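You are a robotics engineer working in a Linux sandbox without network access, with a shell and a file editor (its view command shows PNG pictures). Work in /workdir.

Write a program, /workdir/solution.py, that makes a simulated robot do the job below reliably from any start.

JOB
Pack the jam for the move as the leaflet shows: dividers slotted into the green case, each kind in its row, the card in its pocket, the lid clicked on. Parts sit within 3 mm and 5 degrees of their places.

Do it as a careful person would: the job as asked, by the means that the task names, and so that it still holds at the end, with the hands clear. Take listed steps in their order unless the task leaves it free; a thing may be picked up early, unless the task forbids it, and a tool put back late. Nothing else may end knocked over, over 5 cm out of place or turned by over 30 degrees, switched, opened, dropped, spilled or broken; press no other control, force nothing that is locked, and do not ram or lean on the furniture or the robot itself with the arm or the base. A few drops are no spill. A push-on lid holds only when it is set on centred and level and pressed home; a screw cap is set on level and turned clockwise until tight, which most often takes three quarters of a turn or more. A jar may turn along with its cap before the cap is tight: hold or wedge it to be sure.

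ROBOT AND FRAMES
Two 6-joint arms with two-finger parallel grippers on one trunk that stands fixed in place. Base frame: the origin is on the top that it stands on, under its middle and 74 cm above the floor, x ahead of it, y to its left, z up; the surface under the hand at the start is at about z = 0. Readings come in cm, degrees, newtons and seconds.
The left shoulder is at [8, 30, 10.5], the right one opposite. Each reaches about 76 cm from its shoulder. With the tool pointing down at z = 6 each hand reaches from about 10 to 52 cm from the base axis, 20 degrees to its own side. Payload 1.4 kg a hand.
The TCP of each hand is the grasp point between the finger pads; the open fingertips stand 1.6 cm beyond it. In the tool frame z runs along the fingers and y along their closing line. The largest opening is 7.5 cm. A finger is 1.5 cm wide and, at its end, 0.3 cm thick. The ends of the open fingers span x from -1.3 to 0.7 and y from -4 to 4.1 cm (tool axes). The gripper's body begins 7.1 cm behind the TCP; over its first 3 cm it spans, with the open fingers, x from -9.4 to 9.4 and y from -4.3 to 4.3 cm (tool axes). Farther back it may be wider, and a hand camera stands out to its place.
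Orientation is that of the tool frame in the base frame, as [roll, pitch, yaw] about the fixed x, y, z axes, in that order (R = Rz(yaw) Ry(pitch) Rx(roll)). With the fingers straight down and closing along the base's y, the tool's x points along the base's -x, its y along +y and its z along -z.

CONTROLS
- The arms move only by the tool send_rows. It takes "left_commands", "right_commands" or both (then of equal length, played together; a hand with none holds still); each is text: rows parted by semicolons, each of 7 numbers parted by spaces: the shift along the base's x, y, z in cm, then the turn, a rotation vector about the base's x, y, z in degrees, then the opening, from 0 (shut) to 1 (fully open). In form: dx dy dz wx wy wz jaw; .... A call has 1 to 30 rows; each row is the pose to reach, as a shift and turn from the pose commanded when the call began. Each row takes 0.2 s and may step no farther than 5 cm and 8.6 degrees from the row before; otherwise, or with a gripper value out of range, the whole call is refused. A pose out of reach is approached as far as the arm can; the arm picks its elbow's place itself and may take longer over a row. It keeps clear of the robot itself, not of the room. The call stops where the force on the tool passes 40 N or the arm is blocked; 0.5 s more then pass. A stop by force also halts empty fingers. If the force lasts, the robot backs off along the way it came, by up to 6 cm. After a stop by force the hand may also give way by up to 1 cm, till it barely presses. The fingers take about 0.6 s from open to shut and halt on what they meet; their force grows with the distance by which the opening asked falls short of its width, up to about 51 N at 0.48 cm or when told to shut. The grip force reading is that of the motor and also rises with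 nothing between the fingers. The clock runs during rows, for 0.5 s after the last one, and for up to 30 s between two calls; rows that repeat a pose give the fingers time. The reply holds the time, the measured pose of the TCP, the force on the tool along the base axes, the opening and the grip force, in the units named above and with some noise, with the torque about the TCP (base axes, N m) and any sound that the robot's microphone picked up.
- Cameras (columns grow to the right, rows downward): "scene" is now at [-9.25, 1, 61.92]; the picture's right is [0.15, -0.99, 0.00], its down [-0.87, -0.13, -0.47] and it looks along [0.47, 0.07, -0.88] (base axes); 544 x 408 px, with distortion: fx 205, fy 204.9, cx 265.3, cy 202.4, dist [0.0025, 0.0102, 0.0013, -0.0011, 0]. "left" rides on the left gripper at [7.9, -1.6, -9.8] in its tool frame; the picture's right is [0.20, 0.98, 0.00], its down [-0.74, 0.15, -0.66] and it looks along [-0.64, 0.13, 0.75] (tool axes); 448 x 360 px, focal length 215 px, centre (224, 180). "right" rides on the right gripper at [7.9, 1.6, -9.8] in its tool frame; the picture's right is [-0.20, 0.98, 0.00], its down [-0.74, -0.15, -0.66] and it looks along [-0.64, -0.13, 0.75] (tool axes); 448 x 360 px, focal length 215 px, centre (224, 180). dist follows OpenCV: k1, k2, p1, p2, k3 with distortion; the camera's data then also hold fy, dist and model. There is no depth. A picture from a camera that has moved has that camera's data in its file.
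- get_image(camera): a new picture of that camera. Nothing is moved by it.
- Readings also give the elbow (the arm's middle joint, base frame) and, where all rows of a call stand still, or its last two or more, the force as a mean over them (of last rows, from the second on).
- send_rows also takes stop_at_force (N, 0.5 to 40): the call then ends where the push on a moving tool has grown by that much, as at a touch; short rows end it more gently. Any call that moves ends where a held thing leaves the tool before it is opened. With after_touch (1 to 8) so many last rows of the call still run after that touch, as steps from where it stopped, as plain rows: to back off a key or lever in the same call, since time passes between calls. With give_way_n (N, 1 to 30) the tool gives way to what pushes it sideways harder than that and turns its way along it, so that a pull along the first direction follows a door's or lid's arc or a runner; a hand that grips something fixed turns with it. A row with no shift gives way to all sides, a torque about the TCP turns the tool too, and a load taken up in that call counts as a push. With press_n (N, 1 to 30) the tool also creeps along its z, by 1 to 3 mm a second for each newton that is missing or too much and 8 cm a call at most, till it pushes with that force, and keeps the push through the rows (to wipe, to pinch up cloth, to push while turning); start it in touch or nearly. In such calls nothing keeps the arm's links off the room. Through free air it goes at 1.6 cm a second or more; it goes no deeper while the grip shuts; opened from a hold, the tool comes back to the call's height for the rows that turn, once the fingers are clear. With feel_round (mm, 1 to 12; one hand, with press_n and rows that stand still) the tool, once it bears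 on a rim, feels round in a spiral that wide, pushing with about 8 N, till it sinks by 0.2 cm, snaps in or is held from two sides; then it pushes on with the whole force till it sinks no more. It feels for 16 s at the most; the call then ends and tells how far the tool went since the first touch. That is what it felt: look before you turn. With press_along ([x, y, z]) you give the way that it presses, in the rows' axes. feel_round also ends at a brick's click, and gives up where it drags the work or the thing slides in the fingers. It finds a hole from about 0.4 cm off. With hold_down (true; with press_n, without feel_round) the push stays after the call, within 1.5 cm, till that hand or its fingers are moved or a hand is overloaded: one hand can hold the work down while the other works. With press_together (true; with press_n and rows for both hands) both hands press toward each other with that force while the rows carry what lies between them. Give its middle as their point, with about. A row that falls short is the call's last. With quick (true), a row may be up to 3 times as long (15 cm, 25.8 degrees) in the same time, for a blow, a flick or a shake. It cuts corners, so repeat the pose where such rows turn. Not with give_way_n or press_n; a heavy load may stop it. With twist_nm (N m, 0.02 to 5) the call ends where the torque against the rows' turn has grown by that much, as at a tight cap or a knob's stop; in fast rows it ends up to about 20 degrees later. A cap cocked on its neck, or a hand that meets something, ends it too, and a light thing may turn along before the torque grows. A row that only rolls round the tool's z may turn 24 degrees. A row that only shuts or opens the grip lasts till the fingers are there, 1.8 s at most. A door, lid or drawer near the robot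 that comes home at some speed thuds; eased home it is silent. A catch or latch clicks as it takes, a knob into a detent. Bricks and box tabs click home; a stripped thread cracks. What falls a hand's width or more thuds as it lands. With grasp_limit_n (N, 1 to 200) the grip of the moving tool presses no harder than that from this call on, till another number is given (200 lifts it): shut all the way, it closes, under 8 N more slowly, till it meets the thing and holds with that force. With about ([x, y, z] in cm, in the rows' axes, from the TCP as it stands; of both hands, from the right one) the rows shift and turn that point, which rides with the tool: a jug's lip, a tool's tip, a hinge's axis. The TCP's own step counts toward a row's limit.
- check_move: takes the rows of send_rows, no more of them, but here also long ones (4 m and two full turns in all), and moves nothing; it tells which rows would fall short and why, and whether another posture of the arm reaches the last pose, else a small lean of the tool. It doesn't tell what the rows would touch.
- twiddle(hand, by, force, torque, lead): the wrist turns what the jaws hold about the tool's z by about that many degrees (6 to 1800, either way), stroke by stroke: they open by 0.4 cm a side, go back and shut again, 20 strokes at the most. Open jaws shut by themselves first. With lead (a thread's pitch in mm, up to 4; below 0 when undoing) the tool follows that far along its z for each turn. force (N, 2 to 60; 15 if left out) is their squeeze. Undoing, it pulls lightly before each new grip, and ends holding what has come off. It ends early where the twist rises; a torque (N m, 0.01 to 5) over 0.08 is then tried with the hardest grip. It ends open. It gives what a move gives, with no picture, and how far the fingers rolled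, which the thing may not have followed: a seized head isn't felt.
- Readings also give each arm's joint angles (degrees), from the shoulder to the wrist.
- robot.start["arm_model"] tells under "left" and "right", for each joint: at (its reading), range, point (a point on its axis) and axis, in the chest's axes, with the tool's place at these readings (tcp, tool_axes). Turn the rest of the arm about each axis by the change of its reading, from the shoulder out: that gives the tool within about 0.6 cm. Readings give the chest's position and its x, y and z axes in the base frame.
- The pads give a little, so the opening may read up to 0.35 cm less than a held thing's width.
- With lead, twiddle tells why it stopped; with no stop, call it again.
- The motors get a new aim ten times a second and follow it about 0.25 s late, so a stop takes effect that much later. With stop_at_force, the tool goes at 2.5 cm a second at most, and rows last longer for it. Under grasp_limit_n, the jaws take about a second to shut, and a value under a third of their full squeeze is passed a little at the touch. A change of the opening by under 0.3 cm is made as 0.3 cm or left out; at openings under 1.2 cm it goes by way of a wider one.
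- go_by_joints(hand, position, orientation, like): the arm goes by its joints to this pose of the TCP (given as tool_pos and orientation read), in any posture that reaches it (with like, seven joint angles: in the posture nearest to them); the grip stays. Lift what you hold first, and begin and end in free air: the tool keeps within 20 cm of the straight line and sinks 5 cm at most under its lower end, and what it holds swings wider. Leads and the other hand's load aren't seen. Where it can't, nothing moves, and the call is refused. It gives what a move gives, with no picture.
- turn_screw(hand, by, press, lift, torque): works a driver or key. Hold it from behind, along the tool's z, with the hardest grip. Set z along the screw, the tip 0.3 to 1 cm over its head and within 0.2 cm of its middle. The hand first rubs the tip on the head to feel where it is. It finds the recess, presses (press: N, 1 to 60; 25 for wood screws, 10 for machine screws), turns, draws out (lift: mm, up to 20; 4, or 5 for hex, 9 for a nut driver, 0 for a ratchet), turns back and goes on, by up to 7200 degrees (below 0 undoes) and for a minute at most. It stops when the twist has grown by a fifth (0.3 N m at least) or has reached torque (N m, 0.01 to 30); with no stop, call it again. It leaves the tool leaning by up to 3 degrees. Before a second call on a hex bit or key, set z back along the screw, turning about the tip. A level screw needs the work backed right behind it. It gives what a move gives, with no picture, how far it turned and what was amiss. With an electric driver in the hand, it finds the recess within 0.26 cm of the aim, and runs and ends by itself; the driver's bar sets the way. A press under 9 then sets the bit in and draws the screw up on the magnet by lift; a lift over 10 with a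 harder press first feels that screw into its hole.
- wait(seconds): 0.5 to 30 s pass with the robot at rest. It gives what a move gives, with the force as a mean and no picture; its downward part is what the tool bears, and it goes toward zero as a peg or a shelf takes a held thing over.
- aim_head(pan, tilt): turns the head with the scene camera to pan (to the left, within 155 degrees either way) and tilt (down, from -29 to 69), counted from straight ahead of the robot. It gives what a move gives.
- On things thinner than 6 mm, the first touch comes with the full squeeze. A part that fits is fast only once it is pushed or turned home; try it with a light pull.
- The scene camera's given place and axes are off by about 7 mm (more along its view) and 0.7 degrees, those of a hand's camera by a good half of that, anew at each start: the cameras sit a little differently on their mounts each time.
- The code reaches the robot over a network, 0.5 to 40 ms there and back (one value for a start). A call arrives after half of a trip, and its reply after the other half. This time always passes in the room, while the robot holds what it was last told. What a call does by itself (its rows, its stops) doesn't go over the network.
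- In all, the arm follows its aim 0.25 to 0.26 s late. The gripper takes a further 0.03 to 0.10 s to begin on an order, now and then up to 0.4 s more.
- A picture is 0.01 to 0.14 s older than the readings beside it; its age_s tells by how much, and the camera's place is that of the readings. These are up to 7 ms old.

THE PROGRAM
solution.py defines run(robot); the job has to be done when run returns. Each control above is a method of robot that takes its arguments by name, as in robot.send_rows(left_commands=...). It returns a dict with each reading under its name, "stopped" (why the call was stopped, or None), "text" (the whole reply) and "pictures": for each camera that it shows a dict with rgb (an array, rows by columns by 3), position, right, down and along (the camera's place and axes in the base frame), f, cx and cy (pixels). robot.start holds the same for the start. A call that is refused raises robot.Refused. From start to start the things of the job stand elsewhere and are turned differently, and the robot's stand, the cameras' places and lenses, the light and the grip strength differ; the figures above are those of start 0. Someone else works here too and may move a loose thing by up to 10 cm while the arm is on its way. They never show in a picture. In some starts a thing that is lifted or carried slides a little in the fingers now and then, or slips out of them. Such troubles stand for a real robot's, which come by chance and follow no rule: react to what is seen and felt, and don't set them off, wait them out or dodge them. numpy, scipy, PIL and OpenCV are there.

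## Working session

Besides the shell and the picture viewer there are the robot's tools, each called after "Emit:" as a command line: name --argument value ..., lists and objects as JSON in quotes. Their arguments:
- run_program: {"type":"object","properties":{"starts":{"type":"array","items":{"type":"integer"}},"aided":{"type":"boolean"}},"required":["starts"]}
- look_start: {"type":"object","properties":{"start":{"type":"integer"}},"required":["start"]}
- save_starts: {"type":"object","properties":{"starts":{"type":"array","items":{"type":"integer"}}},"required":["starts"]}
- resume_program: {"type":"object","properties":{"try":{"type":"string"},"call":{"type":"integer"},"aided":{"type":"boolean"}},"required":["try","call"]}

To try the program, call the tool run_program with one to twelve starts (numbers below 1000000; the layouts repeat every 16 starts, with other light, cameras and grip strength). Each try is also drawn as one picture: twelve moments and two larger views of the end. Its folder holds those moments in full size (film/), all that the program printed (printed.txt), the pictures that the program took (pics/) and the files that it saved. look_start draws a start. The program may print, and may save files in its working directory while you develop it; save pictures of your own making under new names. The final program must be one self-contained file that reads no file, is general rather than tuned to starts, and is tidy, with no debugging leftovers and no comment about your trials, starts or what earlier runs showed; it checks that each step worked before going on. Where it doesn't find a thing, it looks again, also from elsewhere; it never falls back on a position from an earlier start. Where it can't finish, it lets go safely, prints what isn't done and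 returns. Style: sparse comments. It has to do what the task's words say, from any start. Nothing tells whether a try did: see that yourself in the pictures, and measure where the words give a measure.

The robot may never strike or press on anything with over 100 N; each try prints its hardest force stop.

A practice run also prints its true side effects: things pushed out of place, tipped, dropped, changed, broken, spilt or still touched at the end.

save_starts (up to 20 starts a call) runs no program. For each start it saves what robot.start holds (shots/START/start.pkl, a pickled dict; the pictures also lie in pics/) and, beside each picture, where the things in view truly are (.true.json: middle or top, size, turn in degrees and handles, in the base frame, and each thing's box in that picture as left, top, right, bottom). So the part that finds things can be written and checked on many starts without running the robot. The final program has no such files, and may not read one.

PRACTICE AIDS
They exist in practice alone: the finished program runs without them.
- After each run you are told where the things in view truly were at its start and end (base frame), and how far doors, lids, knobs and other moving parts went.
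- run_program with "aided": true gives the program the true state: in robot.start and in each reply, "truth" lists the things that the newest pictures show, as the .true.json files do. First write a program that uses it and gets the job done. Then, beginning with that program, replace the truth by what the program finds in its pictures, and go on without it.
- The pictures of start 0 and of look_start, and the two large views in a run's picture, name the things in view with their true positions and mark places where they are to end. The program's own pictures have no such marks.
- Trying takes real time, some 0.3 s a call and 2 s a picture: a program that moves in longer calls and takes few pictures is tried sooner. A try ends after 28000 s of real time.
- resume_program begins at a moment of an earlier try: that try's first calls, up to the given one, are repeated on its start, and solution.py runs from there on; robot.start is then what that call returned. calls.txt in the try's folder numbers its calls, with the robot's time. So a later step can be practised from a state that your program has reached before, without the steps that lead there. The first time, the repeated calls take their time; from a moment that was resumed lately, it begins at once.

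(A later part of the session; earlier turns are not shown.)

Emit:
run_program --starts '[12,13,14,15,17,20]' --aided true

```text
start 12: the program ran to its end; ended at 907 s after 658 calls; force stops 0; side effects: none; picture: runs/026_start12/film.png
truly, at the start (base frame, cm): jam case middle [30.8, -1.0, 2.6], turned -1.0 degrees; white divider middle [23.4, -15.0, 3.0], turned 175.0 degrees; blue divider middle [22.9, -20.9, 3.0], turned 175.0 degrees; white divider middle [23.2, -17.9, 3.0], turned 175.0 degrees; blue divider middle [22.6, -23.9, 3.0], turned 175.0 degrees; fragile card middle [22.3, -26.9, 4.2], turned 175.0 degrees; cherry jam jar middle [29.4, 21.0, 3.4], turned 129.0 degrees; cherry jam jar middle [18.3, 18.6, 3.4], turned -166.0 degrees; cherry jam jar middle [34.5, 29.4, 3.4], turned -64.0 degrees; peach jam jar middle [43.7, 29.7, 3.4], turned -126.0 degrees; peach jam jar middle [19.9, 26.3, 3.4], turned 78.0 degrees; peach jam jar middle [33.5, 38.4, 3.4], turned -8.0 degrees; fig jam jar middle [24.5, 48.6, 3.4], turned 90.0 degrees; fig jam jar middle [37.3, 48.9, 3.4], turned -77.0 degrees; clear lid middle [42.5, -41.5, 2.8], turned -13.0 degrees; slotted block middle [22.9, -20.9, 1.1], turned -95.0 degrees
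truly, at the end (base frame, cm): jam case middle [30.8, -1.0, 2.6], turned -1.0 degrees; white divider middle [30.8, 2.5, 2.6], turned 179.0 degrees; blue divider middle [33.7, -0.5, 2.6], turned -91.0 degrees; white divider middle [30.7, -3.4, 2.6], turned 179.0 degrees; blue divider middle [27.8, -0.4, 2.6], turned -91.0 degrees; fragile card middle [30.7, -10.7, 3.8], turned 179.0 degrees; cherry jam jar middle [30.9, 5.6, 3.8], turned 95.0 degrees; cherry jam jar middle [36.8, 5.4, 3.8], turned 163.0 degrees; cherry jam jar middle [25.0, 5.7, 3.8], turned -110.0 degrees; peach jam jar middle [24.9, -0.3, 3.8], turned -172.0 degrees; peach jam jar middle [36.7, -0.4, 3.8], turned 17.0 degrees; peach jam jar middle [30.8, -0.3, 3.8], turned -69.0 degrees; fig jam jar middle [30.6, -6.2, 3.8], turned -16.0 degrees; fig jam jar middle [36.5, -6.4, 3.8], turned 62.0 degrees; fig jam jar middle [24.9, -6.0, 3.8], turned -153.0 degrees; clear lid middle [30.8, -0.4, 7.2], turned -1.0 degrees
FINAL  w8 b8 w8 b8 f7 cj10 cj1 cj10 pj1 pj10 pj10 fj15 fj11 fj22 c1
 3 drops 3 troubles
END t=907/993

start 13: the program ran to its end; ended at 954 s after 728 calls; force stops 0; side effects: none; picture: runs/026_start13/film.png
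truly, at the start (base frame, cm): jam case middle [23.0, 1.8, 2.6], turned -179.0 degrees; white divider middle [36.1, -18.1, 3.0], turned -180.0 degrees; blue divider middle [36.1, -24.1, 3.0], turned -180.0 degrees; white divider middle [36.1, -21.1, 3.0], turned -180.0 degrees; blue divider middle [36.1, -27.1, 3.0], turned -180.0 degrees; fragile card middle [36.1, -30.1, 4.2], turned -180.0 degrees; cherry jam jar middle [20.5, 45.5, 3.4], turned -51.0 degrees; cherry jam jar middle [47.3, 11.1, 3.4], turned 60.0 degrees; cherry jam jar middle [40.0, 2.7, 3.4], turned -90.0 degrees; peach jam jar middle [23.5, 35.9, 3.4], turned -107.0 degrees; peach jam jar middle [36.4, 26.4, 3.4], turned -161.0 degrees; peach jam jar middle [35.9, 16.8, 3.4], turned 93.0 degrees; fig jam jar middle [46.9, 32.8, 3.4], turned 133.0 degrees; fig jam jar middle [35.1, 35.5, 3.4], turned -20.0 degrees; fig jam jar middle [20.2, 23.5, 3.4], turned 130.0 degrees; clear lid middle [43.9, -47.1, 2.8], turned -86.0 degrees
truly, at the end (base frame, cm): jam case middle [23.0, 1.8, 2.6], turned -179.0 degrees; white divider middle [23.0, -1.8, 2.6], turned -179.0 degrees; blue divider middle [20.0, 1.1, 2.6], turned -89.0 degrees; white divider middle [22.9, 4.1, 2.6], turned -179.0 degrees; blue divider middle [26.0, 1.2, 2.6], turned -89.0 degrees; fragile card middle [22.9, 11.5, 3.8], turned 1.0 degrees; cherry jam jar middle [23.1, -4.6, 3.8], turned -175.0 degrees; cherry jam jar middle [17.3, -4.7, 3.8], turned 31.0 degrees; cherry jam jar middle [28.9, -4.6, 3.8], turned -104.0 degrees; peach jam jar middle [17.0, 1.2, 3.8], turned 159.0 degrees; peach jam jar middle [23.0, 1.3, 3.8], turned 141.0 degrees; peach jam jar middle [28.9, 1.3, 3.8], turned 73.0 degrees; fig jam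 jar middle [28.9, 7.2, 3.8], turned 74.0 degrees; fig jam jar middle [22.9, 7.2, 3.8], turned -93.0 degrees; fig jam jar middle [17.0, 7.1, 3.8], turned 46.0 degrees; clear lid middle [23.0, 1.2, 7.2], turned 1.0 degrees
FINAL  w8 b8 w8 b7 f7 cj10 cj13 cj11 pj15 pj10 pj1 fj9 fj10 fj10 c1
 4 drops 4 troubles
END t=954/1018

start 14: the program ran to its end; ended at 393 s after 270 calls; force stops 0; side effects: none; picture: runs/026_start14/film.png
truly, at the start (base frame, cm): jam case middle [33.4, 7.0, 2.6], turned -90.0 degrees; white divider middle [34.3, -7.7, 3.0], turned -162.0 degrees; blue divider middle [36.1, -13.4, 3.0], turned -162.0 degrees; white divider middle [35.2, -10.6, 3.0], turned -162.0 degrees; blue divider middle [37.0, -16.3, 3.0], turned -162.0 degrees; fragile card middle [37.9, -19.1, 4.2], turned -162.0 degrees; cherry jam jar middle [9.6, 16.9, 3.4], turned 102.0 degrees; cherry jam jar middle [22.0, 26.7, 3.4], turned -81.0 degrees; cherry jam jar middle [46.9, 32.0, 3.4], turned 24.0 degrees; peach jam jar middle [19.3, 54.4, 3.4], turned -94.0 degrees; peach jam jar middle [38.1, 23.9, 3.4], turned -127.0 degrees; peach jam jar middle [38.4, 43.2, 3.4], turned 165.0 degrees; fig jam jar middle [46.5, 21.5, 3.4], turned 158.0 degrees; fig jam jar middle [21.0, 35.7, 3.4], turned -29.0 degrees; clear lid middle [28.2, -35.2, 2.8], turned -96.0 degrees; slotted block middle [36.1, -13.4, 1.1], turned -72.0 degrees
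truly, at the end (base frame, cm): jam case middle [33.4, 7.0, 2.6], turned -90.0 degrees; white divider middle [36.9, 7.0, 2.6], turned -90.0 degrees; blue divider middle [34.0, 4.0, 2.6], turned -180.0 degrees; white divider middle [31.0, 7.0, 2.6], turned -90.0 degrees; blue divider middle [34.0, 9.9, 2.6], turned -180.0 degrees; fragile card middle [23.7, 6.9, 3.8], turned -90.0 degrees; cherry jam jar middle [9.6, 16.9, 3.4], turned 102.0 degrees; cherry jam jar middle [22.0, 26.7, 3.4], turned -81.0 degrees; cherry jam jar middle [46.0, 28.2, 2.5], turned 7.0 degrees; peach jam jar middle [19.3, 54.4, 3.4], turned -94.0 degrees; peach jam jar middle [38.1, 23.9, 3.4], turned -127.0 degrees; peach jam jar middle [38.4, 43.2, 3.4], turned 165.0 degrees; fig jam jar middle [46.5, 21.4, 3.4], turned 158.0 degrees; fig jam jar middle [21.0, 35.7, 3.4], turned -29.0 degrees; fig jam jar middle [23.6, 45.7, 3.4], turned -70.0 degrees; clear lid middle [28.2, -35.2, 2.8], turned -96.0 degrees
FINAL  w5 b5 w5 b5 f10 cj3036 cj1802 cj668/90 pj1471 pj420 pj449 fj1859 fj716 fj521 c4282
 1 drops 1 troubles
END t=393/420

start 15: the program ran to its end; ended at 1041 s after 738 calls; force stops 0; side effects: none; picture: runs/026_start15/film.png
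truly, at the start (base frame, cm): jam case middle [36.0, 2.5, 2.6], turned -105.0 degrees; white divider middle [37.6, -13.8, 3.0], turned 173.0 degrees; blue divider middle [36.9, -19.8, 3.0], turned 173.0 degrees; white divider middle [37.3, -16.8, 3.0], turned 173.0 degrees; blue divider middle [36.5, -22.7, 3.0], turned 173.0 degrees; fragile card middle [36.2, -25.7, 4.2], turned 173.0 degrees; cherry jam jar middle [17.5, 2.9, 3.4], turned 113.0 degrees; cherry jam jar middle [37.2, 39.7, 3.4], turned -3.0 degrees; peach jam jar middle [42.6, 19.8, 3.4], turned 165.0 degrees; peach jam jar middle [42.1, 28.3, 3.4], turned 162.0 degrees; peach jam jar middle [38.9, 48.5, 3.4], turned 147.0 degrees; fig jam jar middle [14.4, 17.0, 3.4], turned 89.0 degrees; fig jam jar middle [20.3, 31.6, 3.4], turned 20.0 degrees; fig jam jar middle [29.0, 23.9, 3.4], turned -33.0 degrees; clear lid middle [43.0, -42.2, 2.8], turned -66.0 degrees; slotted block middle [36.9, -19.8, 1.1], turned -97.0 degrees
truly, at the end (base frame, cm): jam case middle [36.1, 2.5, 2.6], turned -106.0 degrees; white divider middle [39.5, 1.5, 2.6], turned -106.0 degrees; blue divider middle [35.8, -0.6, 2.6], turned 164.0 degrees; white divider middle [33.8, 3.1, 2.6], turned -105.0 degrees; blue divider middle [37.5, 5.1, 2.6], turned -16.0 degrees; fragile card middle [26.8, 5.0, 3.8], turned -106.0 degrees; cherry jam jar middle [44.0, 6.5, 3.8], turned 41.0 degrees; cherry jam jar middle [40.7, -4.9, 3.8], turned 67.0 degrees; cherry jam jar middle [42.4, 0.8, 3.8], turned -62.0 degrees; peach jam jar middle [35.1, -3.3, 3.8], turned 138.0 degrees; peach jam jar middle [38.2, 8.0, 3.8], turned 108.0 degrees; peach jam jar middle [36.6, 2.4, 3.8], turned 74.0 degrees; fig jam jar middle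 [32.5, 9.6, 3.8], turned 58.0 degrees; fig jam jar middle [29.4, -1.7, 3.8], turned -71.0 degrees; fig jam jar middle [30.9, 4.0, 3.8], turned -69.0 degrees; clear lid middle [38.4, -35.5, 4.1], turned -46.0 degrees
FINAL  w2 b12 w6 b7 f18 cj12 cj7 cj11 pj6 pj10 pj10 fj14 fj2 fj11 c3800/6
 6 drops 6 troubles
END t=1041/1077

start 17: the program ran to its end; ended at 985 s after 716 calls; force stops 0; side effects: none; picture: runs/026_start17/film.png
truly, at the start (base frame, cm): jam case middle [35.5, -16.2, 2.6], turned -90.0 degrees; white divider middle [28.3, -30.8, 3.0], turned -178.0 degrees; blue divider middle [28.5, -36.8, 3.0], turned -178.0 degrees; white divider middle [28.4, -33.8, 3.0], turned -178.0 degrees; blue divider middle [28.6, -39.8, 3.0], turned -178.0 degrees; fragile card middle [28.7, -42.8, 4.2], turned -178.0 degrees; cherry jam jar middle [38.1, -0.1, 3.4], turned -13.0 degrees; cherry jam jar middle [18.0, -21.1, 3.4], turned 46.0 degrees; cherry jam jar middle [29.0, 7.3, 3.4], turned 109.0 degrees; peach jam jar middle [43.3, 15.8, 3.4], turned -120.0 degrees; peach jam jar middle [21.5, 30.2, 3.4], turned -65.0 degrees; peach jam jar middle [8.3, 12.3, 3.4], turned -13.0 degrees; fig jam jar middle [46.0, 5.5, 3.4], turned -18.0 degrees; fig jam jar middle [58.1, 12.4, 3.4], turned 179.0 degrees; fig jam jar middle [20.6, -13.1, 3.4], turned -95.0 degrees; clear lid middle [37.4, -62.9, 2.8], turned 140.0 degrees
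truly, at the end (base frame, cm): jam case middle [35.5, -16.2, 2.6], turned -90.0 degrees; white divider middle [39.1, -16.2, 2.6], turned -90.0 degrees; blue divider middle [36.1, -19.1, 2.6], turned 180.0 degrees; white divider middle [33.1, -16.2, 2.6], turned -90.0 degrees; blue divider middle [36.0, -13.2, 2.6], turned 180.0 degrees; fragile card middle [25.9, -16.3, 3.8], turned -90.0 degrees; cherry jam jar middle [42.0, -22.1, 3.8], turned -16.0 degrees; cherry jam jar middle [42.0, -10.2, 3.8], turned 90.0 degrees; cherry jam jar middle [41.9, -16.1, 3.8], turned 79.0 degrees; peach jam jar middle [36.0, -10.2, 3.8], turned -138.0 degrees; peach jam jar middle [36.0, -22.0, 3.8], turned -150.0 degrees; peach jam jar middle [36.0, -16.1, 3.8], turned -44.0 degrees; fig jam jar middle [30.1, -10.3, 3.8], turned -34.0 degrees; fig jam jar middle [30.1, -22.0, 3.8], turned 149.0 degrees; fig jam jar middle [30.2, -16.0, 3.8], turned -95.0 degrees; clear lid middle [36.1, -16.2, 7.2], turned -90.0 degrees
FINAL  w5 b5 w5 b11 f14 cj0 cj10 cj14 pj14 pj14 pj14 fj10 fj14 fj20 c0
 3 drops 4 troubles
END t=985/1057

start 20: the program ran to its end; ended at 833 s after 525 calls; force stops 0; side effects: none; picture: runs/026_start20/film.png
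truly, at the start (base frame, cm): jam case middle [36.6, -21.4, 2.6], turned -82.0 degrees; white divider middle [27.6, -35.6, 3.0], turned -178.0 degrees; blue divider middle [27.8, -41.6, 3.0], turned -178.0 degrees; white divider middle [27.7, -38.6, 3.0], turned -178.0 degrees; blue divider middle [27.9, -44.6, 3.0], turned -178.0 degrees; fragile card middle [28.0, -47.6, 4.2], turned -178.0 degrees; cherry jam jar middle [16.0, 2.6, 3.4], turned 96.0 degrees; cherry jam jar middle [24.9, -2.3, 3.4], turned -9.0 degrees; cherry jam jar middle [46.3, -5.6, 3.4], turned -121.0 degrees; peach jam jar middle [9.3, 11.7, 3.4], turned 85.0 degrees; peach jam jar middle [18.5, -17.7, 3.4], turned 131.0 degrees; peach jam jar middle [35.2, -4.4, 3.4], turned 62.0 degrees; fig jam jar middle [41.2, 10.9, 3.4], turned -87.0 degrees; fig jam jar middle [54.5, 15.2, 3.4], turned -18.0 degrees; fig jam jar middle [28.1, 5.3, 3.4], turned 110.0 degrees; clear lid middle [31.8, -65.1, 2.8], turned -72.0 degrees
truly, at the end (base frame, cm): jam case middle [36.5, -21.5, 2.6], turned -82.0 degrees; white divider middle [40.0, -21.0, 2.6], turned -82.0 degrees; blue divider middle [37.5, -24.3, 2.6], turned -172.0 degrees; white divider middle [34.2, -21.8, 2.6], turned -82.0 degrees; blue divider middle [36.6, -18.4, 2.6], turned -172.0 degrees; fragile card middle [26.9, -22.9, 3.8], turned -82.0 degrees; cherry jam jar middle [42.9, -20.6, 3.8], turned 28.0 degrees; cherry jam jar middle [42.0, -14.8, 3.8], turned -16.0 degrees; cherry jam jar middle [48.6, -7.9, 2.5], turned -144.0 degrees; peach jam jar middle [9.3, 11.7, 3.4], turned 85.0 degrees; peach jam jar middle [18.5, -17.7, 3.4], turned 131.0 degrees; peach jam jar middle [35.2, -4.4, 3.4], turned 62.0 degrees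; fig jam jar middle [41.2, 10.9, 3.4], turned -87.0 degrees; fig jam jar middle [54.5, 15.2, 3.4], turned -18.0 degrees; fig jam jar middle [28.1, 5.3, 3.4], turned 110.0 degrees; clear lid middle [31.8, -65.1, 2.8], turned -72.0 degrees
FINAL  w2 b4 w4 b13 f5 cj4 cj12 cj749/90 pj2295 pj1790 pj86 fj1460 fj2828 fj197 c4422
 1 drops 1 troubles
END t=833/863
```

```bash
cd /workdir; ls; wc -l src/*.py
```

```text
__pycache__
brief.sh
build.sh
crop.py
debug.txt
dev.py
e1.py
e2.py
ed.py
eps.py
jar.py
lint.py
mont.py
old
pics
replay.py
runs
shots
show.py
solution.py
src
start0
t1.py
t10.py
t11.py
t12.py
t13.py
t14.py
t15.py
t16.py
t17.py
t18.py
t19.py
t2.py
t20.py
t21.py
t22.py
t23.py
t24.py
t25.py
t26.py
t27.py
t28.py
t29.py
t3.py
t30.py
t31.py
t32.py
t33.py
t34.py
t35.py
t36.py
t37.py
t38.py
t39.py
t4.py
t5.py
t6.py
t7.py
t8.py
t9.py
v
   295 src/arm.py
   124 src/dbg.py
    37 src/ex10.py
     1 src/ex11.py
    43 src/ex3.py
    30 src/ex4.py
     8 src/ex5.py
    15 src/ex6.py
    19 src/ex7.py
    15 src/ex8.py
    23 src/ex9.py
   755 src/job.py
   140 src/kin.py
   193 src/strays.py
   200 src/survey.py
   126 src/things.py
   323 src/vis.py
   164 src/world.py
  2511 total
```

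```bash
cd /workdir; ls runs 2>/dev/null | tail -20; cat brief.sh; cat build.sh
```

```text
023_start5
023_start6
024_start0
024_start1
024_start3
024_start4
024_start5
024_start9
025_start10
025_start2
025_start3
025_start6
025_start7
025_start8
026_start12
026_start13
026_start14
026_start15
026_start17
026_start20
#!/bin/bash
for r in "$@"; do echo "== $r"; grep -vE "^(HEARD|drop from|FINAL|SLID)" runs/$r/brief.txt | grep -v "FAKE fell" | sed -E 's/array\(//g; s/\), /, /g; s/ +/ /g; s/\[ /[/g; s/ pad .*//; s/ jar//; s/ t=.*//' | cut -c1-120; done
#!/bin/bash
cd /workdir/src; cat kin.py vis.py things.py arm.py world.py survey.py strays.py job.py $(for n in "$@"; do echo $n.py; done) > ../solution.py; python -m py_compile ../solution.py
python ../lint.py
```

```bash
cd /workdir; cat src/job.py
```

```text
# ---------------------------------------------------------------- handling

class Grips:
    """Ways to hold a thing: poses of the pads in its frame, and the turns that leave the thing alike.

    The fingers close along its y, or from edge to edge in the directions `across`: then gently, and the
    last `sink` of the way may be barred by what it lies on.
    """

    def __init__(self, name, points, width, opening, leans, best=None, across=None):
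        sides = [np.eye(3)] if across is None else spin(1, across) @ spin(0, 90)
        ways = list(itertools.product(sides, points, leans))
        pads = np.array([pose(side @ spin(1, -lean) @ DOWN, point) for side, point, lean in ways])
        if best is None:
            cost = 4 - np.tanh(apply(inv(pads), [UP * BULK[name][0][2] / 2])[:, 0, 0] / 2)
            cost += 0 if across is None else np.array([(lean / 22) ** 4 for _, _, lean in ways])
        else:
            cost = ((np.array(leans) - best) / 20) ** 2
        body = apply(pads, Arm.BODY[:, :3] - PAD)
        free = (distance(body, np.eye(4), BULK[name][0]) - Arm.BODY[:, 3]).min(1) > 0.5
        self.pads, self.tool, self.cost = pads[free], pads[free] @ pose(p=-PAD), cost[free]
        self.width, self.opening, self.usual = width, opening, best is not None
        self.squeeze, self.sink = (200, 0.0) if across is None else (8, 1.1)
        self.turns = flat(0, 0, np.arange(0, 360, 15 if name in KINDS else 180))

    def at(self, T, tool=None):
        """Tool poses, by turn and grip, for the thing at poses T."""
        return T[..., None, None, :, :] @ self.turns[:, None] @ (self.tool if tool is None else tool)


def all_grips(name):
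    """The usual grips from above come first; the others are for a thing that lies askew."""
    leans, round_about, aslant = range(-15, 36, 5), range(0, 360, 20), range(-30, 46, 15)
    if name == 'lid':
        return [Grips(name, [(0, 0, 4.5)], 1.6, 4.0, leans, 0)]
    if name == 'card':
        return [Grips(name, [(2, 0, 6)], 0.3, 2.0, leans, -8),
                Grips(name, patch((-2, 2), (1.2, 5.6)), 0.3, 2.0, round_about),
                Grips(name, [(0, 0, 2.4)], 6.4, 7.5, aslant, across=(90, -90))]
    if name in KINDS:
        return [Grips(name, [(0, 0, 6.3)], 4.5, 6.2, range(-15, 56, 5), 5),
                Grips(name, [(0, 0, 6.3)], 4.5, 5.2, range(-30, 31, 10)),
                Grips(name, [(0, 0, 3.0)], 4.9, 6.6, range(40, 321, 10))]
    return [Grips(name, [(-1.3, 0, 3.3)], 0.3, 2.0, leans, -5),
            Grips(name, patch((-7.3, -5.5, 5.5, 7.3), (1.1, 3.3)), 0.3, 2.0, round_about),
            Grips(name, patch((-7, -5, 5, 7), [2.2]), 4.4, 5.8, aslant, across=(0, 180))]


GRIPS = {name: all_grips(name) for name in WEIGHTS}


def usual(thing):
    return GRIPS[thing.name][0]


def release(width):
    """An opening that just lets go of a width."""
    return max(width + 0.7, 1.4)


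class Site:
    """A place for a thing: it goes in from the height `clear` and meets its seat's mouth at `entry`."""

    def __init__(self, carrier, local, entry=0.0, clear=JAR_TOP, lead=0.0):
        self.carrier, self.local, self.entry, self.clear = carrier, local, entry, clear
        self.seat = local[2, 3] if carrier else 0.0
        self.lead, self.thing, self.tries = np.array([0, lead]), None, 0

    @property
    def T(self):
        return self.carrier.T @ self.local if self.carrier else self.local


class Packer(World):
    VIEWS = [(0, 14, 0, 0), (-3, 13, 5, 60), (-2, 12, 0, 100), (-6, 16, 25, 0),
             (4, 13, -15, 0), (-3, 13, 5, -60), (-2, 12, 0, -100)]
    VIEWS_OF_STRAYS = [(0, 16, 0, 100), (-2, 16, 5, 50), (2, 16, 0, 0), (-2, 16, 5, -50), (0, 16, 0, -100)]
    ASIDES = [(0, 0), (0, 0), (0, -0.15), (0, 0.15), (0.15, 0), (-0.15, 0), (0.15, 0.2), (-0.15, 0.2),
              (0.3, 0), (-0.3, 0), (0, 0.3), (0.15, -0.2), (-0.15, -0.2)]

    # Getting to know the arms

    def view(self, arm, spot, back, height, lean, turn):
        """Joint angles from which the hand's camera sees a spot, as near to the wish as they can be."""
        away = spot - arm.chain.base[:2]
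        bearing = np.degrees(np.arctan2(away[1], away[0]))
        for pull in range(0, 30, 3):
            T = flat(*spot, bearing) @ flat(-pull, 0, turn * max(1 - pull / 25, 0.2))
            q, more = arm.solve_leaning(T @ pose(spin(1, -lean) @ DOWN, (-back, 0, height)), np.zeros(3), 5)
            if more < 25 and arm.clearance(q) > 3.5:
                return q
        raise Trouble('the %s hand cannot get a view' % arm.name)

    def calibrate(self, arm):
        """Learns the arm's errors from views of the case."""
        seen = 0
        for wish in self.VIEWS:
            arm.travel(self.view(arm, self.case.xy, *wish))
            pic = arm.look()
            fit, accept = self.measure(pic, self.case, (12, 6, 3, 2, 2))
            if fit.share < 0.5 or not seen:
                self.belief.loosen(self.case.slot, np.multiply((1, 1, 3), seen > 0))
                start = self.search(pic, self.case, self.case.T, 6, 0.5, range(-12, 13, 3))[1]
                fit, accept = self.measure(pic, self.case, (20, 12, 6, 3, 2, 2), start)
            if fit.share > 0.5 and fit.count > 35:
                accept()
                self.turn_to_pocket(self.pocket_evidence(pic))
                seen += 1
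        arm.park()
        return seen > 3

    # Planning

    def rate(self, arm, tool, upright, clear, width, ignore, way=(0.0,)):
        """Cost of tool poses that are reached from distances `way` back, rise `upright`, then to `clear`."""
        q = arm.solve(tool[..., None, :, :] @ shift(z=-np.array(way)))
        cost = np.maximum(arm.strain(q).max(-1), arm.strain(arm.solve(shift(z=upright) @ tool)))
        ok = np.isfinite(cost)
        if ok.any():
            lean = arm.solve_leaning(shift(z=clear) @ tool[ok], PAD, 3)[1]
            with self.supposing({a: a.parking() for a in self.arms if a is not arm}):
                room = arm.clearance(q[ok], width, ignore).min(-1)
            cost[ok] += (lean / 15) ** 2 + np.where(room > 0, 0.3 / (np.abs(room) + 0.1), np.inf)
        return cost + arm.misgiving(tool)

    @contextlib.contextmanager
    def supposing(self, postures):
        before = {arm: arm.q for arm in postures}
        for arm in postures:
            arm.q = postures[arm]
        yield
        for arm in before:
            arm.q = before[arm]

    def rate_usual(self, arm, thing, tool, carrier, upright, clear, width):
        cost = self.rate(arm, tool, upright, clear, width, [thing] + [self.case] * (carrier is self.case))
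        return np.where((tilt(tool) > 142) | (carrier is None), cost, np.inf)

    def opening(self, thing):
        return release(usual(thing).width) if thing.carrier is self.case else usual(thing).opening

    def rate_pick(self, arm, thing, T=None):
        """By turn and grip, for the thing where it is, or at poses T on the table."""
        T, carrier = (thing.T, thing.carrier) if T is None else (T, None)
        upright = {self.rack: 1.8, self.case: RIM}.get(carrier, 0.6)
        return self.rate_usual(arm, thing, usual(thing).at(T), carrier, upright, 6, self.opening(thing))

    def rate_put(self, arm, thing, site, held=False):
        """By grip, at the best turn; for the grip that the thing is held by, by turn."""
        tool = usual(thing).at(site.T, inv(thing.local) if held else None)
        return self.rate_usual(arm, thing, tool, site.carrier, site.entry + 0.6 - site.seat,
                               site.clear + 1 - site.seat, release(usual(thing).width)).min(-1 if held else -2)

    def plan(self, things, sites):
        """The cheapest (cost, arm, thing, site, turn, grip) that takes a thing straight to a site."""
        plans = []
        for arm in self.arms:
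            puts = [self.rate_put(arm, things[0], site) for site in sites]
            for thing in things:
                picks = self.rate_pick(arm, thing) + usual(thing).cost
                for site, put in zip(sites, puts):
                    cost = picks + put
                    plans.append((cost.min(), arm, thing, site) + least(cost))
        return min(plans, key=lambda plan: plan[0])

    def stopovers(self, thing, sites):
        """Free poses on the table, what it costs each arm's grips to be there, and the cost from there on."""
        x, y = np.meshgrid(np.arange(12, 42, 3), np.arange(-36, 37, 3))
        poses = np.concatenate([flat(x.ravel(), y.ravel(), yaw)
                                for yaw in ([0] if thing in self.jars else range(0, 180, 30))])
        feet = apply(poses, np.vstack([thing.skin, thing.middle])) * [1, 1, 0] + UP * 2.1
        poses = poses[(self.room(feet, [thing]).min(-1) > 2) & self.on_table(feet, 3).all(-1)]
        if not len(poses):
            raise Trouble('there is no room to set down the %s' % thing.name)
        there = {arm: self.rate_pick(arm, thing, poses).min(1) + usual(thing).cost for arm in self.arms}
        onward = [(there[arm] + self.rate_put(arm, thing, site)).min(1) for arm in self.arms for site in sites]
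        return poses, there, np.min(onward, 0) if sites else np.zeros(len(poses))

    def relay(self, things, sites):
        """The cheapest plan that takes a thing to a stopover."""
        plans = []
        for thing in things:
            poses, there, onward = self.stopovers(thing, sites)
            for arm in self.arms:
                cost = self.rate_pick(arm, thing) + there[arm][:, None] + onward[:, None, None]
                spot, turn, grip = least(cost)
                plans.append((cost.min(), arm, thing, Site(None, poses[spot]), turn, grip))
        return min(plans, key=lambda plan: plan[0])

    def stopover_for_load(self, arm, sites):
        poses, _, onward = self.stopovers(arm.held, sites)
        cost = self.rate_put(arm, arm.held, Site(None, poses), True).min(1) + onward
        return Site(None, poses[cost.argmin()]) if np.isfinite(cost.min()) else None

    def plan_rescue(self, thing, T):
        """The cheapest (cost, arm, grips, turn, grip) for a thing that lies askew at pose T."""
        plans, T = [], shift(z=max(-apply(T, thing.skin)[:, 2].min(), 0)) @ T
        upright = RIM if distance(apply(T, thing.middle), self.case.T, self.case.bulk[0]) < 0 else 1.8
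        for arm, grips in itertools.product(self.arms, GRIPS[thing.name]):
            way = grips.sink + np.array([0, 0.7, 1.4, 2.5, 4, 7])
            cost = self.rate(arm, grips.at(T), upright, 7, grips.opening, [thing, self.case], way) + grips.cost
            plans.append((cost.min(), arm, grips) + least(cost))
        return min(plans, key=lambda plan: plan[0])

    def plan_drag(self, thing):
        """The cheapest (arm, tool pose, move) that draws a thing under shut fingertips to where fingers fit."""
        ignore, middle, plans = [thing, self.case], apply(thing.T, thing.middle), [(np.inf,)]
        moves = np.concatenate([spin(2, np.arange(0, 360, 10))[:, :, 0] * length for length in (2, 4, 7, 11, 15)])
        paths = pose(p=moves[:, None] * np.linspace(0, 1, 9)[:, None])
        room = self.room(apply(paths @ thing.T, thing.skin) * [1, 1, 0] + UP * (middle[2] + 1.5), ignore).min(-1)
        free = room.min(1) > np.minimum(room[:, 0], 0.3) - 0.2
        free &= self.on_table(middle + moves, 8)
        turns = spin(2, np.arange(0, 360, 15))[:, None] @ spin(1, -np.arange(-15, 31, 15)) @ DOWN
        tools = (pose(turns, middle + UP * (thing.bulk[0][1] + thing.bulk[0][3])) @ pose(p=-TIP)).reshape(-1, 4, 4)
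        order = np.argsort(0.02 * norm(moves) - room[:, -1])
        for i in order[free[order]][:30:2] if thing is not self.lid else []:
            onward = self.plan_rescue(thing, paths[i, -1] @ thing.T)[0] + 0.1 * norm(moves[i])
            for arm in self.arms:
                cost = self.rate(arm, paths[i, ::4, None] @ tools, 1.8, 7, 0, ignore, (0.9, 3)).max(0) + onward
                plans.append((cost.min(), arm, tools[cost.argmin()], paths[i, -1]))
        plan = min(plans, key=lambda plan: plan[0])
        if np.isinf(plan[0]):
            raise Trouble('no hand can get at the %s' % thing.name)
        return plan[1:]

    def plan_handover(self, giver, taker, sites):
        """The giver's joint angles, and the taker's (grips, turn, grip), that bring the load on best."""
        thing, way = giver.held, shift(z=-np.array([0, 3.5, 7]))
        spots = list(itertools.product((25, 32), (-7, 0, 7), (19, 25)))
        turns = Rotation.from_quat(np.random.default_rng(0).normal(size=(2500, 4))).as_matrix()
        T = pose(turns[:, None], spots).reshape(-1, 4, 4) @ pose(p=-thing.middle)
        offers = giver.solve(T[:, None] @ inv(thing.local) @ way)
        effort = giver.strain(offers).max(1) + 8 / np.maximum(giver.chain.margin(offers).min(1), 1)
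        best = np.argsort(effort)[:600]
        (given, radii), plans = giver.hand(giver.width + 1.5), []
        for grips in GRIPS[thing.name]:
            tools, (hand, more) = grips.at(thing.local), taker.hand(grips.opening + 1)
            apart = np.min([(norm(apply(tools @ back, hand)[..., None, :] - given) - more[:, None] - radii)
                            .min((-1, -2)) for back in way], 0)
            onward = 10 * (not grips.usual) + grips.cost + np.where(apart > 1.3, 3 / np.abs(apart), np.inf)
            if grips.usual and thing in self.plates:
                onward += np.min([self.rate_put(taker, thing, site) for site in sites], 0)
            q = taker.solve(grips.at(T[best]))
            cost = effort[best, None, None] + onward + taker.strain(q) + 20 / np.maximum(taker.chain.margin(q), 1)
            cost += taker.misgiving(grips.at(T[best]))
            plans += [(cost.flat[i], grips) + np.unravel_index(i, cost.shape) for i in np.argsort(cost, None)[:150]]
        for cost, grips, i, turn, grip in sorted(plans, key=lambda plan: plan[0]):
            offer, q = offers[best[i], 0], taker.solve(grips.at(T[best[i]])[turn, grip] @ way)
            with self.supposing({giver: offer, taker: taker.parking()}):
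                free = (giver.clearance(offer, None, [thing], giver.load()) > 2.5
                        and taker.clearance(q, grips.opening + 1, [thing]).min() > 0)
            if free and np.isfinite(cost) and taker.chain.margin(q).min() > 5:
                return offer, grips, turn, grip
        raise Trouble('the %s cannot be handed over' % thing.name)

    # Looking

    def sight(self, pic, thing, span=0.0):
        """Corrects the place of a thing on the table, and the arm's errors, from a hand's picture."""
        start = self.search(pic, thing, thing.T, span, 0.3, range(-6, 7, 3))[1] if span else None
        fit, accept = self.measure(pic, thing, start=start)
        good = fit.share > (0.35 if self.veiled else 0.45) and fit.count > 15
        if good:
            accept()
        return fit.share * good

    def shifted(self, pic, thing, share):
        """Whether a thing fits better some way off: a long one that is shifted along itself half fits anywhere."""
< truncated lines 271-430 >
...hing, T, grips, grip=0):
        """Shuts the fingers on a thing at pose T; the pads centre it and square it up."""
        pads, opening = inv(arm.T) @ T @ grips.pads[grip], arm.width
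        arm.open_to(0, grips.squeeze)
        if abs(arm.width - grips.width) > 0.6 or arm.width < 0.08:
            arm.open_to(opening)
            raise Trouble('the fingers miss the %s' % thing.name) if thing.carrier in self.arms else Lost(thing)
        pitch = np.degrees(np.arctan2(pads[0, 2], pads[2, 2]))
        thing.ride(arm, pose(spin(1, pitch), pads[:3, 3] * [1, 0, 1]) @ inv(grips.pads[grip]))
        arm.held, arm.held_width, arm.lift = thing, arm.width, WEIGHTS[thing.name]

    def seize(self, arm, thing, grips, turn, grip):
        """Closes in on a thing that lies askew or in the other hand, along the fingers."""
        def tool(back):
            return thing.T @ grips.turns[turn] @ grips.tool[grip] @ shift(z=-back)

        arm.open_to(grips.opening + (thing.carrier in self.arms))
        self.hover(arm, tool(7), PAD)
        first = thing.local
        try:
            for spread, back in ((1.0, 5), (0.5, 3.5), (0.3, 1.3), (0.15, 1.3)):
                thing.local = self.pinpoint(arm.look(), thing, spread, first if spread == 0.5 else None)
                if arm.settle(tool(back), PAD, 0.2, 2) > (0.8 if spread < 0.2 else 1.2):
                    raise Trouble('the fingers do not get to the %s' % thing.name)
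            arm.line(tool(-0.3 if grips.sink and apply(thing.T, thing.middle)[2] < 1 else 0), PAD, 0.5)
            self.grasp(arm, thing, thing.T @ grips.turns[turn], grips, grip)
        except Trouble:
            arm.failures.append(tool(0))
            arm.line(arm.T @ shift(z=-5), PAD, 1.0)
            raise
        thing.ready = grips.usual and thing not in self.jars

    def rescue(self, thing):
        cost, arm, grips, turn, grip = self.plan_rescue(thing, thing.T)
        if np.isinf(cost):
            return self.drag(thing)
        self.make_way(arm)
        self.seize(arm, thing, grips, turn, grip)
        arm.line(shift(z=1.8) @ arm.T, PAD, 0.5)
        self.rise(arm, 8.0)
        if grips.usual:
            self.check_load(arm, arm.look(), True)

    def drag(self, thing):
        arm, tool, move = self.plan_drag(thing)
        self.make_way(arm)
        arm.open_to(0)
        self.hover(arm, shift(z=7) @ tool, TIP)
        for spread, height in ((1.0, 4), (0.5, 1)):
            before, thing.local = apply(thing.T, thing.middle), self.pinpoint(arm.look(), thing, spread)
            tool = pose(p=apply(thing.T, thing.middle) - before) @ tool
            arm.settle(shift(z=height) @ tool, TIP, 0.3, 1)
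        arm.lift = -4.0
        try:
            for T in (tool, move @ tool):
                arm.line(shift(z=-0.3) @ T, TIP, 0.6)
        finally:
            arm.lift, thing.local = 0.0, move @ thing.local
            thing.lose()
        self.look_around()

    def hand_over(self, giver, sites):
        taker, thing = next(arm for arm in self.arms if arm is not giver), giver.held
        offer, grips, turn, grip = self.plan_handover(giver, taker, sites)
        taker.park()
        giver.travel(offer)
        self.seize(taker, thing, grips, turn, grip)
        giver.held, giver.lift = None, 0.0
        giver.open_to(giver.width + 1.5)
        giver.line(giver.T @ shift(z=-7), PAD, 1.0)
        giver.park()

    def put(self, arm, site):
        thing = arm.held
        cost = self.rate_put(arm, thing, site, True)
        if np.isinf(cost.min()):
            raise Trouble('the %s cannot be set down as it is held' % thing.name)
        turn = usual(thing).turns[cost.argmin()]

        def at(z, aside=site.lead):
            """The tool's pose and pivot that hold the thing's foot at height z over the site."""
            T = shift(z=z - site.seat) @ site.T @ shift(*aside) @ turn @ inv(thing.local)
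            return T, thing.local[:3, 3]

        self.make_way(arm)
        self.hover(arm, *at(max(site.clear + 1, 8)))
        if site.carrier:
            self.insert(arm, site, at)
        if thing is self.lid and site.carrier:
            self.press_lid(arm)
        else:
            self.set_down(arm, site, at)
        self.let_go(arm, site)
        for _ in range(3 if thing in self.jars and site.carrier else 0):
            off, share = self.misfit(arm, thing, site)
            if share < 0.4 or norm(off[:2]) < 0.15:
                break
            self.grasp(arm, thing, site.T @ twist(off) @ turn, usual(thing))
            self.set_down(arm, site, at)
            self.let_go(arm, site)
        self.rise(arm, max(10.0, apply(arm.T, PAD)[2] + 3))
        if site.carrier:
            self.check_seat(arm, thing, site)

    def insert(self, arm, site, at):
        """Lines the load up over its seat and feels it in, a little aside where it catches."""
        thing = arm.held

        def look(doubt=False):
            self.check_load(arm, self.follow_up(arm, self.case), doubt and thing in self.plates, doubt)

        look(thing in self.plates)
        arm.settle(*at(site.clear + 0.8), 0.4, 2)
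        for attempt, aside in enumerate(site.lead + self.ASIDES):
            arm.line(*at(site.entry + 0.6, aside), 1.0)
            for doubt in (attempt % 3 == 2, False):
                look(doubt)
                arm.settle(*at(site.entry + 0.6, aside), 0.06 if thing in self.plates else 0.1)
            z = max(site.entry - 1.2, site.seat + 0.2)
            arm.line(*at(z, aside), 0.5)
            if thing.T[2, 3] > (z + site.entry) / 2:
                continue
            if thing is not self.lid:
                arm.line(*at(site.seat + 0.4), 1.0)
            if thing.T[2, 3] < site.seat + 1.1:
                return look()
        raise Trouble('the %s does not go in' % thing.name)

    def set_down(self, arm, site, at):
        """Lowers the load onto its seat; a jar is set down again until it stands in the middle."""
        thing, aside = arm.held, np.zeros(2)
        centred = thing in self.jars and site.carrier
        for _ in range(4):
            arm.lift = WEIGHTS[thing.name]
            arm.line(*at(site.seat + 0.4, aside), 1.0)
            within = 0.08 if centred else 0.3
            if thing.bottom > site.seat + 1.3 or arm.settle(*at(site.seat + 0.3, aside), within, 2) > 1:
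                raise Trouble('something is in the way of the %s' % thing.name)
            arm.lift = 0.0
            arm.line(*at(site.seat - 0.2, aside), 0.5)
            off, share = self.misfit(arm, thing, site) if centred else (None, 0)
            if share < 0.4 or norm(off[:2]) < 0.11:
                return
            aside = np.clip(aside - 0.7 * off[:2], -0.5, 0.5)

    def let_go(self, arm, site):
        thing, arm.held, arm.lift = arm.held, None, 0.0
        arm.open_to(release(usual(thing).width))
        if site.carrier:
            thing.ride(site.carrier, site.local)
        else:
            thing.stand(site.T, (0.3, 0.3, 1))

    def check_seat(self, arm, thing, site):
        """Counts a site as filled once its thing is seen there; one that is off is set again."""
        off, share = self.misfit(arm, thing, site)
        for wish in self.VIEWS[:3]:
            if share < 0.4:
                arm.travel(self.view(arm, self.case.xy, *wish))
                off, share = self.misfit(arm, thing, site)
        if share < 0.4:
            raise Lost(thing, 'is not seen in its place')
        thing.ride(site.carrier, site.local @ twist(off))
        site.tries += 1
        if thing is self.lid or norm(off[:3]) < (0.2 if thing in self.jars else 0.3) or site.tries > 2:
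            site.thing = thing

    def press_lid(self, arm):
        """Presses harder and harder until the lid snaps on, then tries it with a light pull."""
        self.heard, force = '', 0.0
        arm.lift, arm.bias = 0.0, np.zeros(6)
        rest = np.tile(arm.solve(shift(z=LID_SEAT + 0.1 - self.lid.T[2, 3]) @ arm.T), (5, 1))
        while force < 36 and 'snap' not in self.heard:
            if arm.send(rest, -np.linspace(force, force + 4, 5)):
                force = 0.0
                break
            force += 4
        arm.send(rest, np.linspace(-force, 0, 5))
        height = self.lid.T[2, 3]
        arm.send(rest, np.linspace(2, 5, 5))
        held = self.lid.T[2, 3] - height < 0.45
        arm.send(rest)
        if not held:
            raise Trouble('the lid does not click on')

    # The job

    def pass_on(self, arm, sites):
        """Puts the load in a site; if its grip is unfit for that, on the table or into the other hand."""
        thing = arm.held
        costs = [self.rate_put(arm, thing, site, True).min() for site in sites]
        if thing.ready and np.isfinite(min(costs)):
            return self.put(arm, sites[np.argmin(costs)])
        stopover = thing not in self.plates and self.stopover_for_load(arm, sites)
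        return self.put(arm, stopover) if stopover else self.hand_over(arm, sites)

    def bring(self, things, sites):
        """Takes one of the things one step toward one of the sites."""
        for thing in things:
            if thing.carrier in self.arms:
                return self.pass_on(thing.carrier, sites)
        for thing in things:
            if thing.carrier is Table:
                return self.rescue(thing)
        for thing, site in itertools.product(things, sites):
            if thing.carrier is self.case and not site.tries and np.allclose(thing.local, site.local, atol=0.1):
                arm = self.onlooker(self.case.xy)
                arm.travel(self.view(arm, self.case.xy, *self.VIEWS[0]))
                return self.check_seat(arm, thing, site)
        plan = self.plan(things, sites)
        if plan[0] > 9 and not things[0].carrier:
            self.look_around()
            plan = min(self.plan(things, sites), self.relay(things, sites), key=lambda p: p[0])
        if np.isinf(plan[0]):
            raise Trouble('no arm can bring the %s' % things[0].name)
        _, arm, thing, site, turn, grip = plan
        self.approach(arm, thing, turn, grip)
        self.take(arm, thing, turn, grip)
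        self.put(arm, site)

    def steps(self):
        case, plates = self.case, self.plates
        places = [flat(0, CELL / 2), flat(0, -CELL / 2), flat(CELL / 2, 0, 90), flat(-CELL / 2, 0, 90)]
        for plate, place in zip(plates, places):
            yield [plate], [Site(case, place @ shift(z=FLOOR), RIM, RIM)]
        yield plates[4:], [Site(case, flat(0, POCKET, 0, FLOOR), 3.1, RIM, -0.12)]
        for name, row in zip(KINDS, (CELL, 0, -CELL)):
            yield ([jar for jar in self.jars if jar.name == name],
                   [Site(case, flat(x, row, 0, FLOOR), RIM, FLOOR + JAR_TOP) for x in (-CELL, 0, CELL)])
        yield [self.lid], [Site(case, flat(0, 0, 0, LID_SEAT), RIM + 0.3, FLOOR + JAR_TOP)]

    def prepare(self):
        for arm in self.arms:
            arm.calibrate_camera()
        before = self.scene_pictures()
        self.find_table(before)
        self.find_case(before)
        for arm in self.arms:
            arm.park()
        for arm in self.arms:
            if not (self.case.known and self.calibrate(arm)):
                self.find_case(self.scene_pictures())
                if not (self.case.known and self.calibrate(arm)):
                    raise Trouble('the case is not found')
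        pictures = self.scene_pictures()
        self.head = self.calibrate_head(pictures)
        for pic in before + pictures:
            pic.T = pic.T @ self.head
        self.find_table(pictures)
        self.survey(before + pictures)

    def look_around(self):
        """Finds everything anew; what the parked arms hide is sought with the arms elsewhere."""
        pictures, loose = [], [self.lid] + self.plates + self.jars
        carriers = {self.case} | {plate.carrier for plate in self.plates} & {self.rack}
        for bearing in (100, 45, 0):
            for arm in self.arms:
                with contextlib.suppress(Trouble):
                    self.rise(arm, 9.0 if arm.held else 12.5)
                arm.park(bearing)
            pictures += self.scene_pictures()
            self.survey(pictures)
            if all(thing.known for thing in carriers) and all(thing.known or thing.seen for thing in loose):
                break
        for thing in loose:
            if thing.carrier is self.rack and self.rack.seen and not self.rack.known:
                thing.lose()
            if thing.seen and not thing.known:
                self.locate(thing, pictures[:3])

    def fill(self, things, sites):
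        trouble, troubles = None, 0
        for _ in range(10 + 6 * len(sites)):
            try:
                if trouble:
                    self.recover(trouble, things)
                loose = [t for t in things if t in self.present() and all(site.thing is not t for site in sites)]
                if not loose or not self.case.known:
                    raise Trouble('the %s is not found' % (self.case if loose else things[0]).name)
                self.bring([t for t in loose if t.carrier is self.case] or loose, [s for s in sites if not s.thing])
                trouble = None
            except Trouble as error:
                trouble, troubles = error, troubles + 1
                if troubles > 4 + len(sites):
                    break
            if all(site.thing for site in sites):
                return
        raise trouble or Trouble('the %s does not stay in its place' % things[0].name)

    def recover(self, trouble, things):
        lost = [thing for thing in self.things if thing.carrier is Table]
        if isinstance(trouble, Lost) and trouble.thing is self.rack:
            others = any(plate.carrier is self.rack for plate in self.plates if plate not in things)
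            lost += things + [self.rack] * others
        elif isinstance(trouble, Lost):
            lost.append(trouble.thing)
        for thing in lost:
            thing.lose()
        self.look_around()

    def finish(self):
        """Sets down whatever a hand still holds, and clears the hands."""
        for arm in self.arms:
            with contextlib.suppress(Trouble, self.robot.Refused):
                stopover = arm.held and self.stopover_for_load(arm, [])
                if stopover:
                    self.put(arm, stopover)
            with contextlib.suppress(Trouble, self.robot.Refused):
                if arm.held:
                    arm.line(shift(z=-arm.held.bottom) @ arm.T, PAD, 0.5)
                    arm.drop()
                self.rise(arm, 10.0)
                arm.park()


def run(robot):
    packer = Packer(robot)
    steps = list(packer.steps())
    try:
        packer.prepare()
        while steps:
            packer.fill(*steps[0])
            steps.pop(0)
    except (Trouble, robot.Refused) as trouble:
        print('Stopped: %s. Not in place: %s.' % (trouble, ', '.join(things[0].name for things, _ in steps)))
    packer.finish()
```

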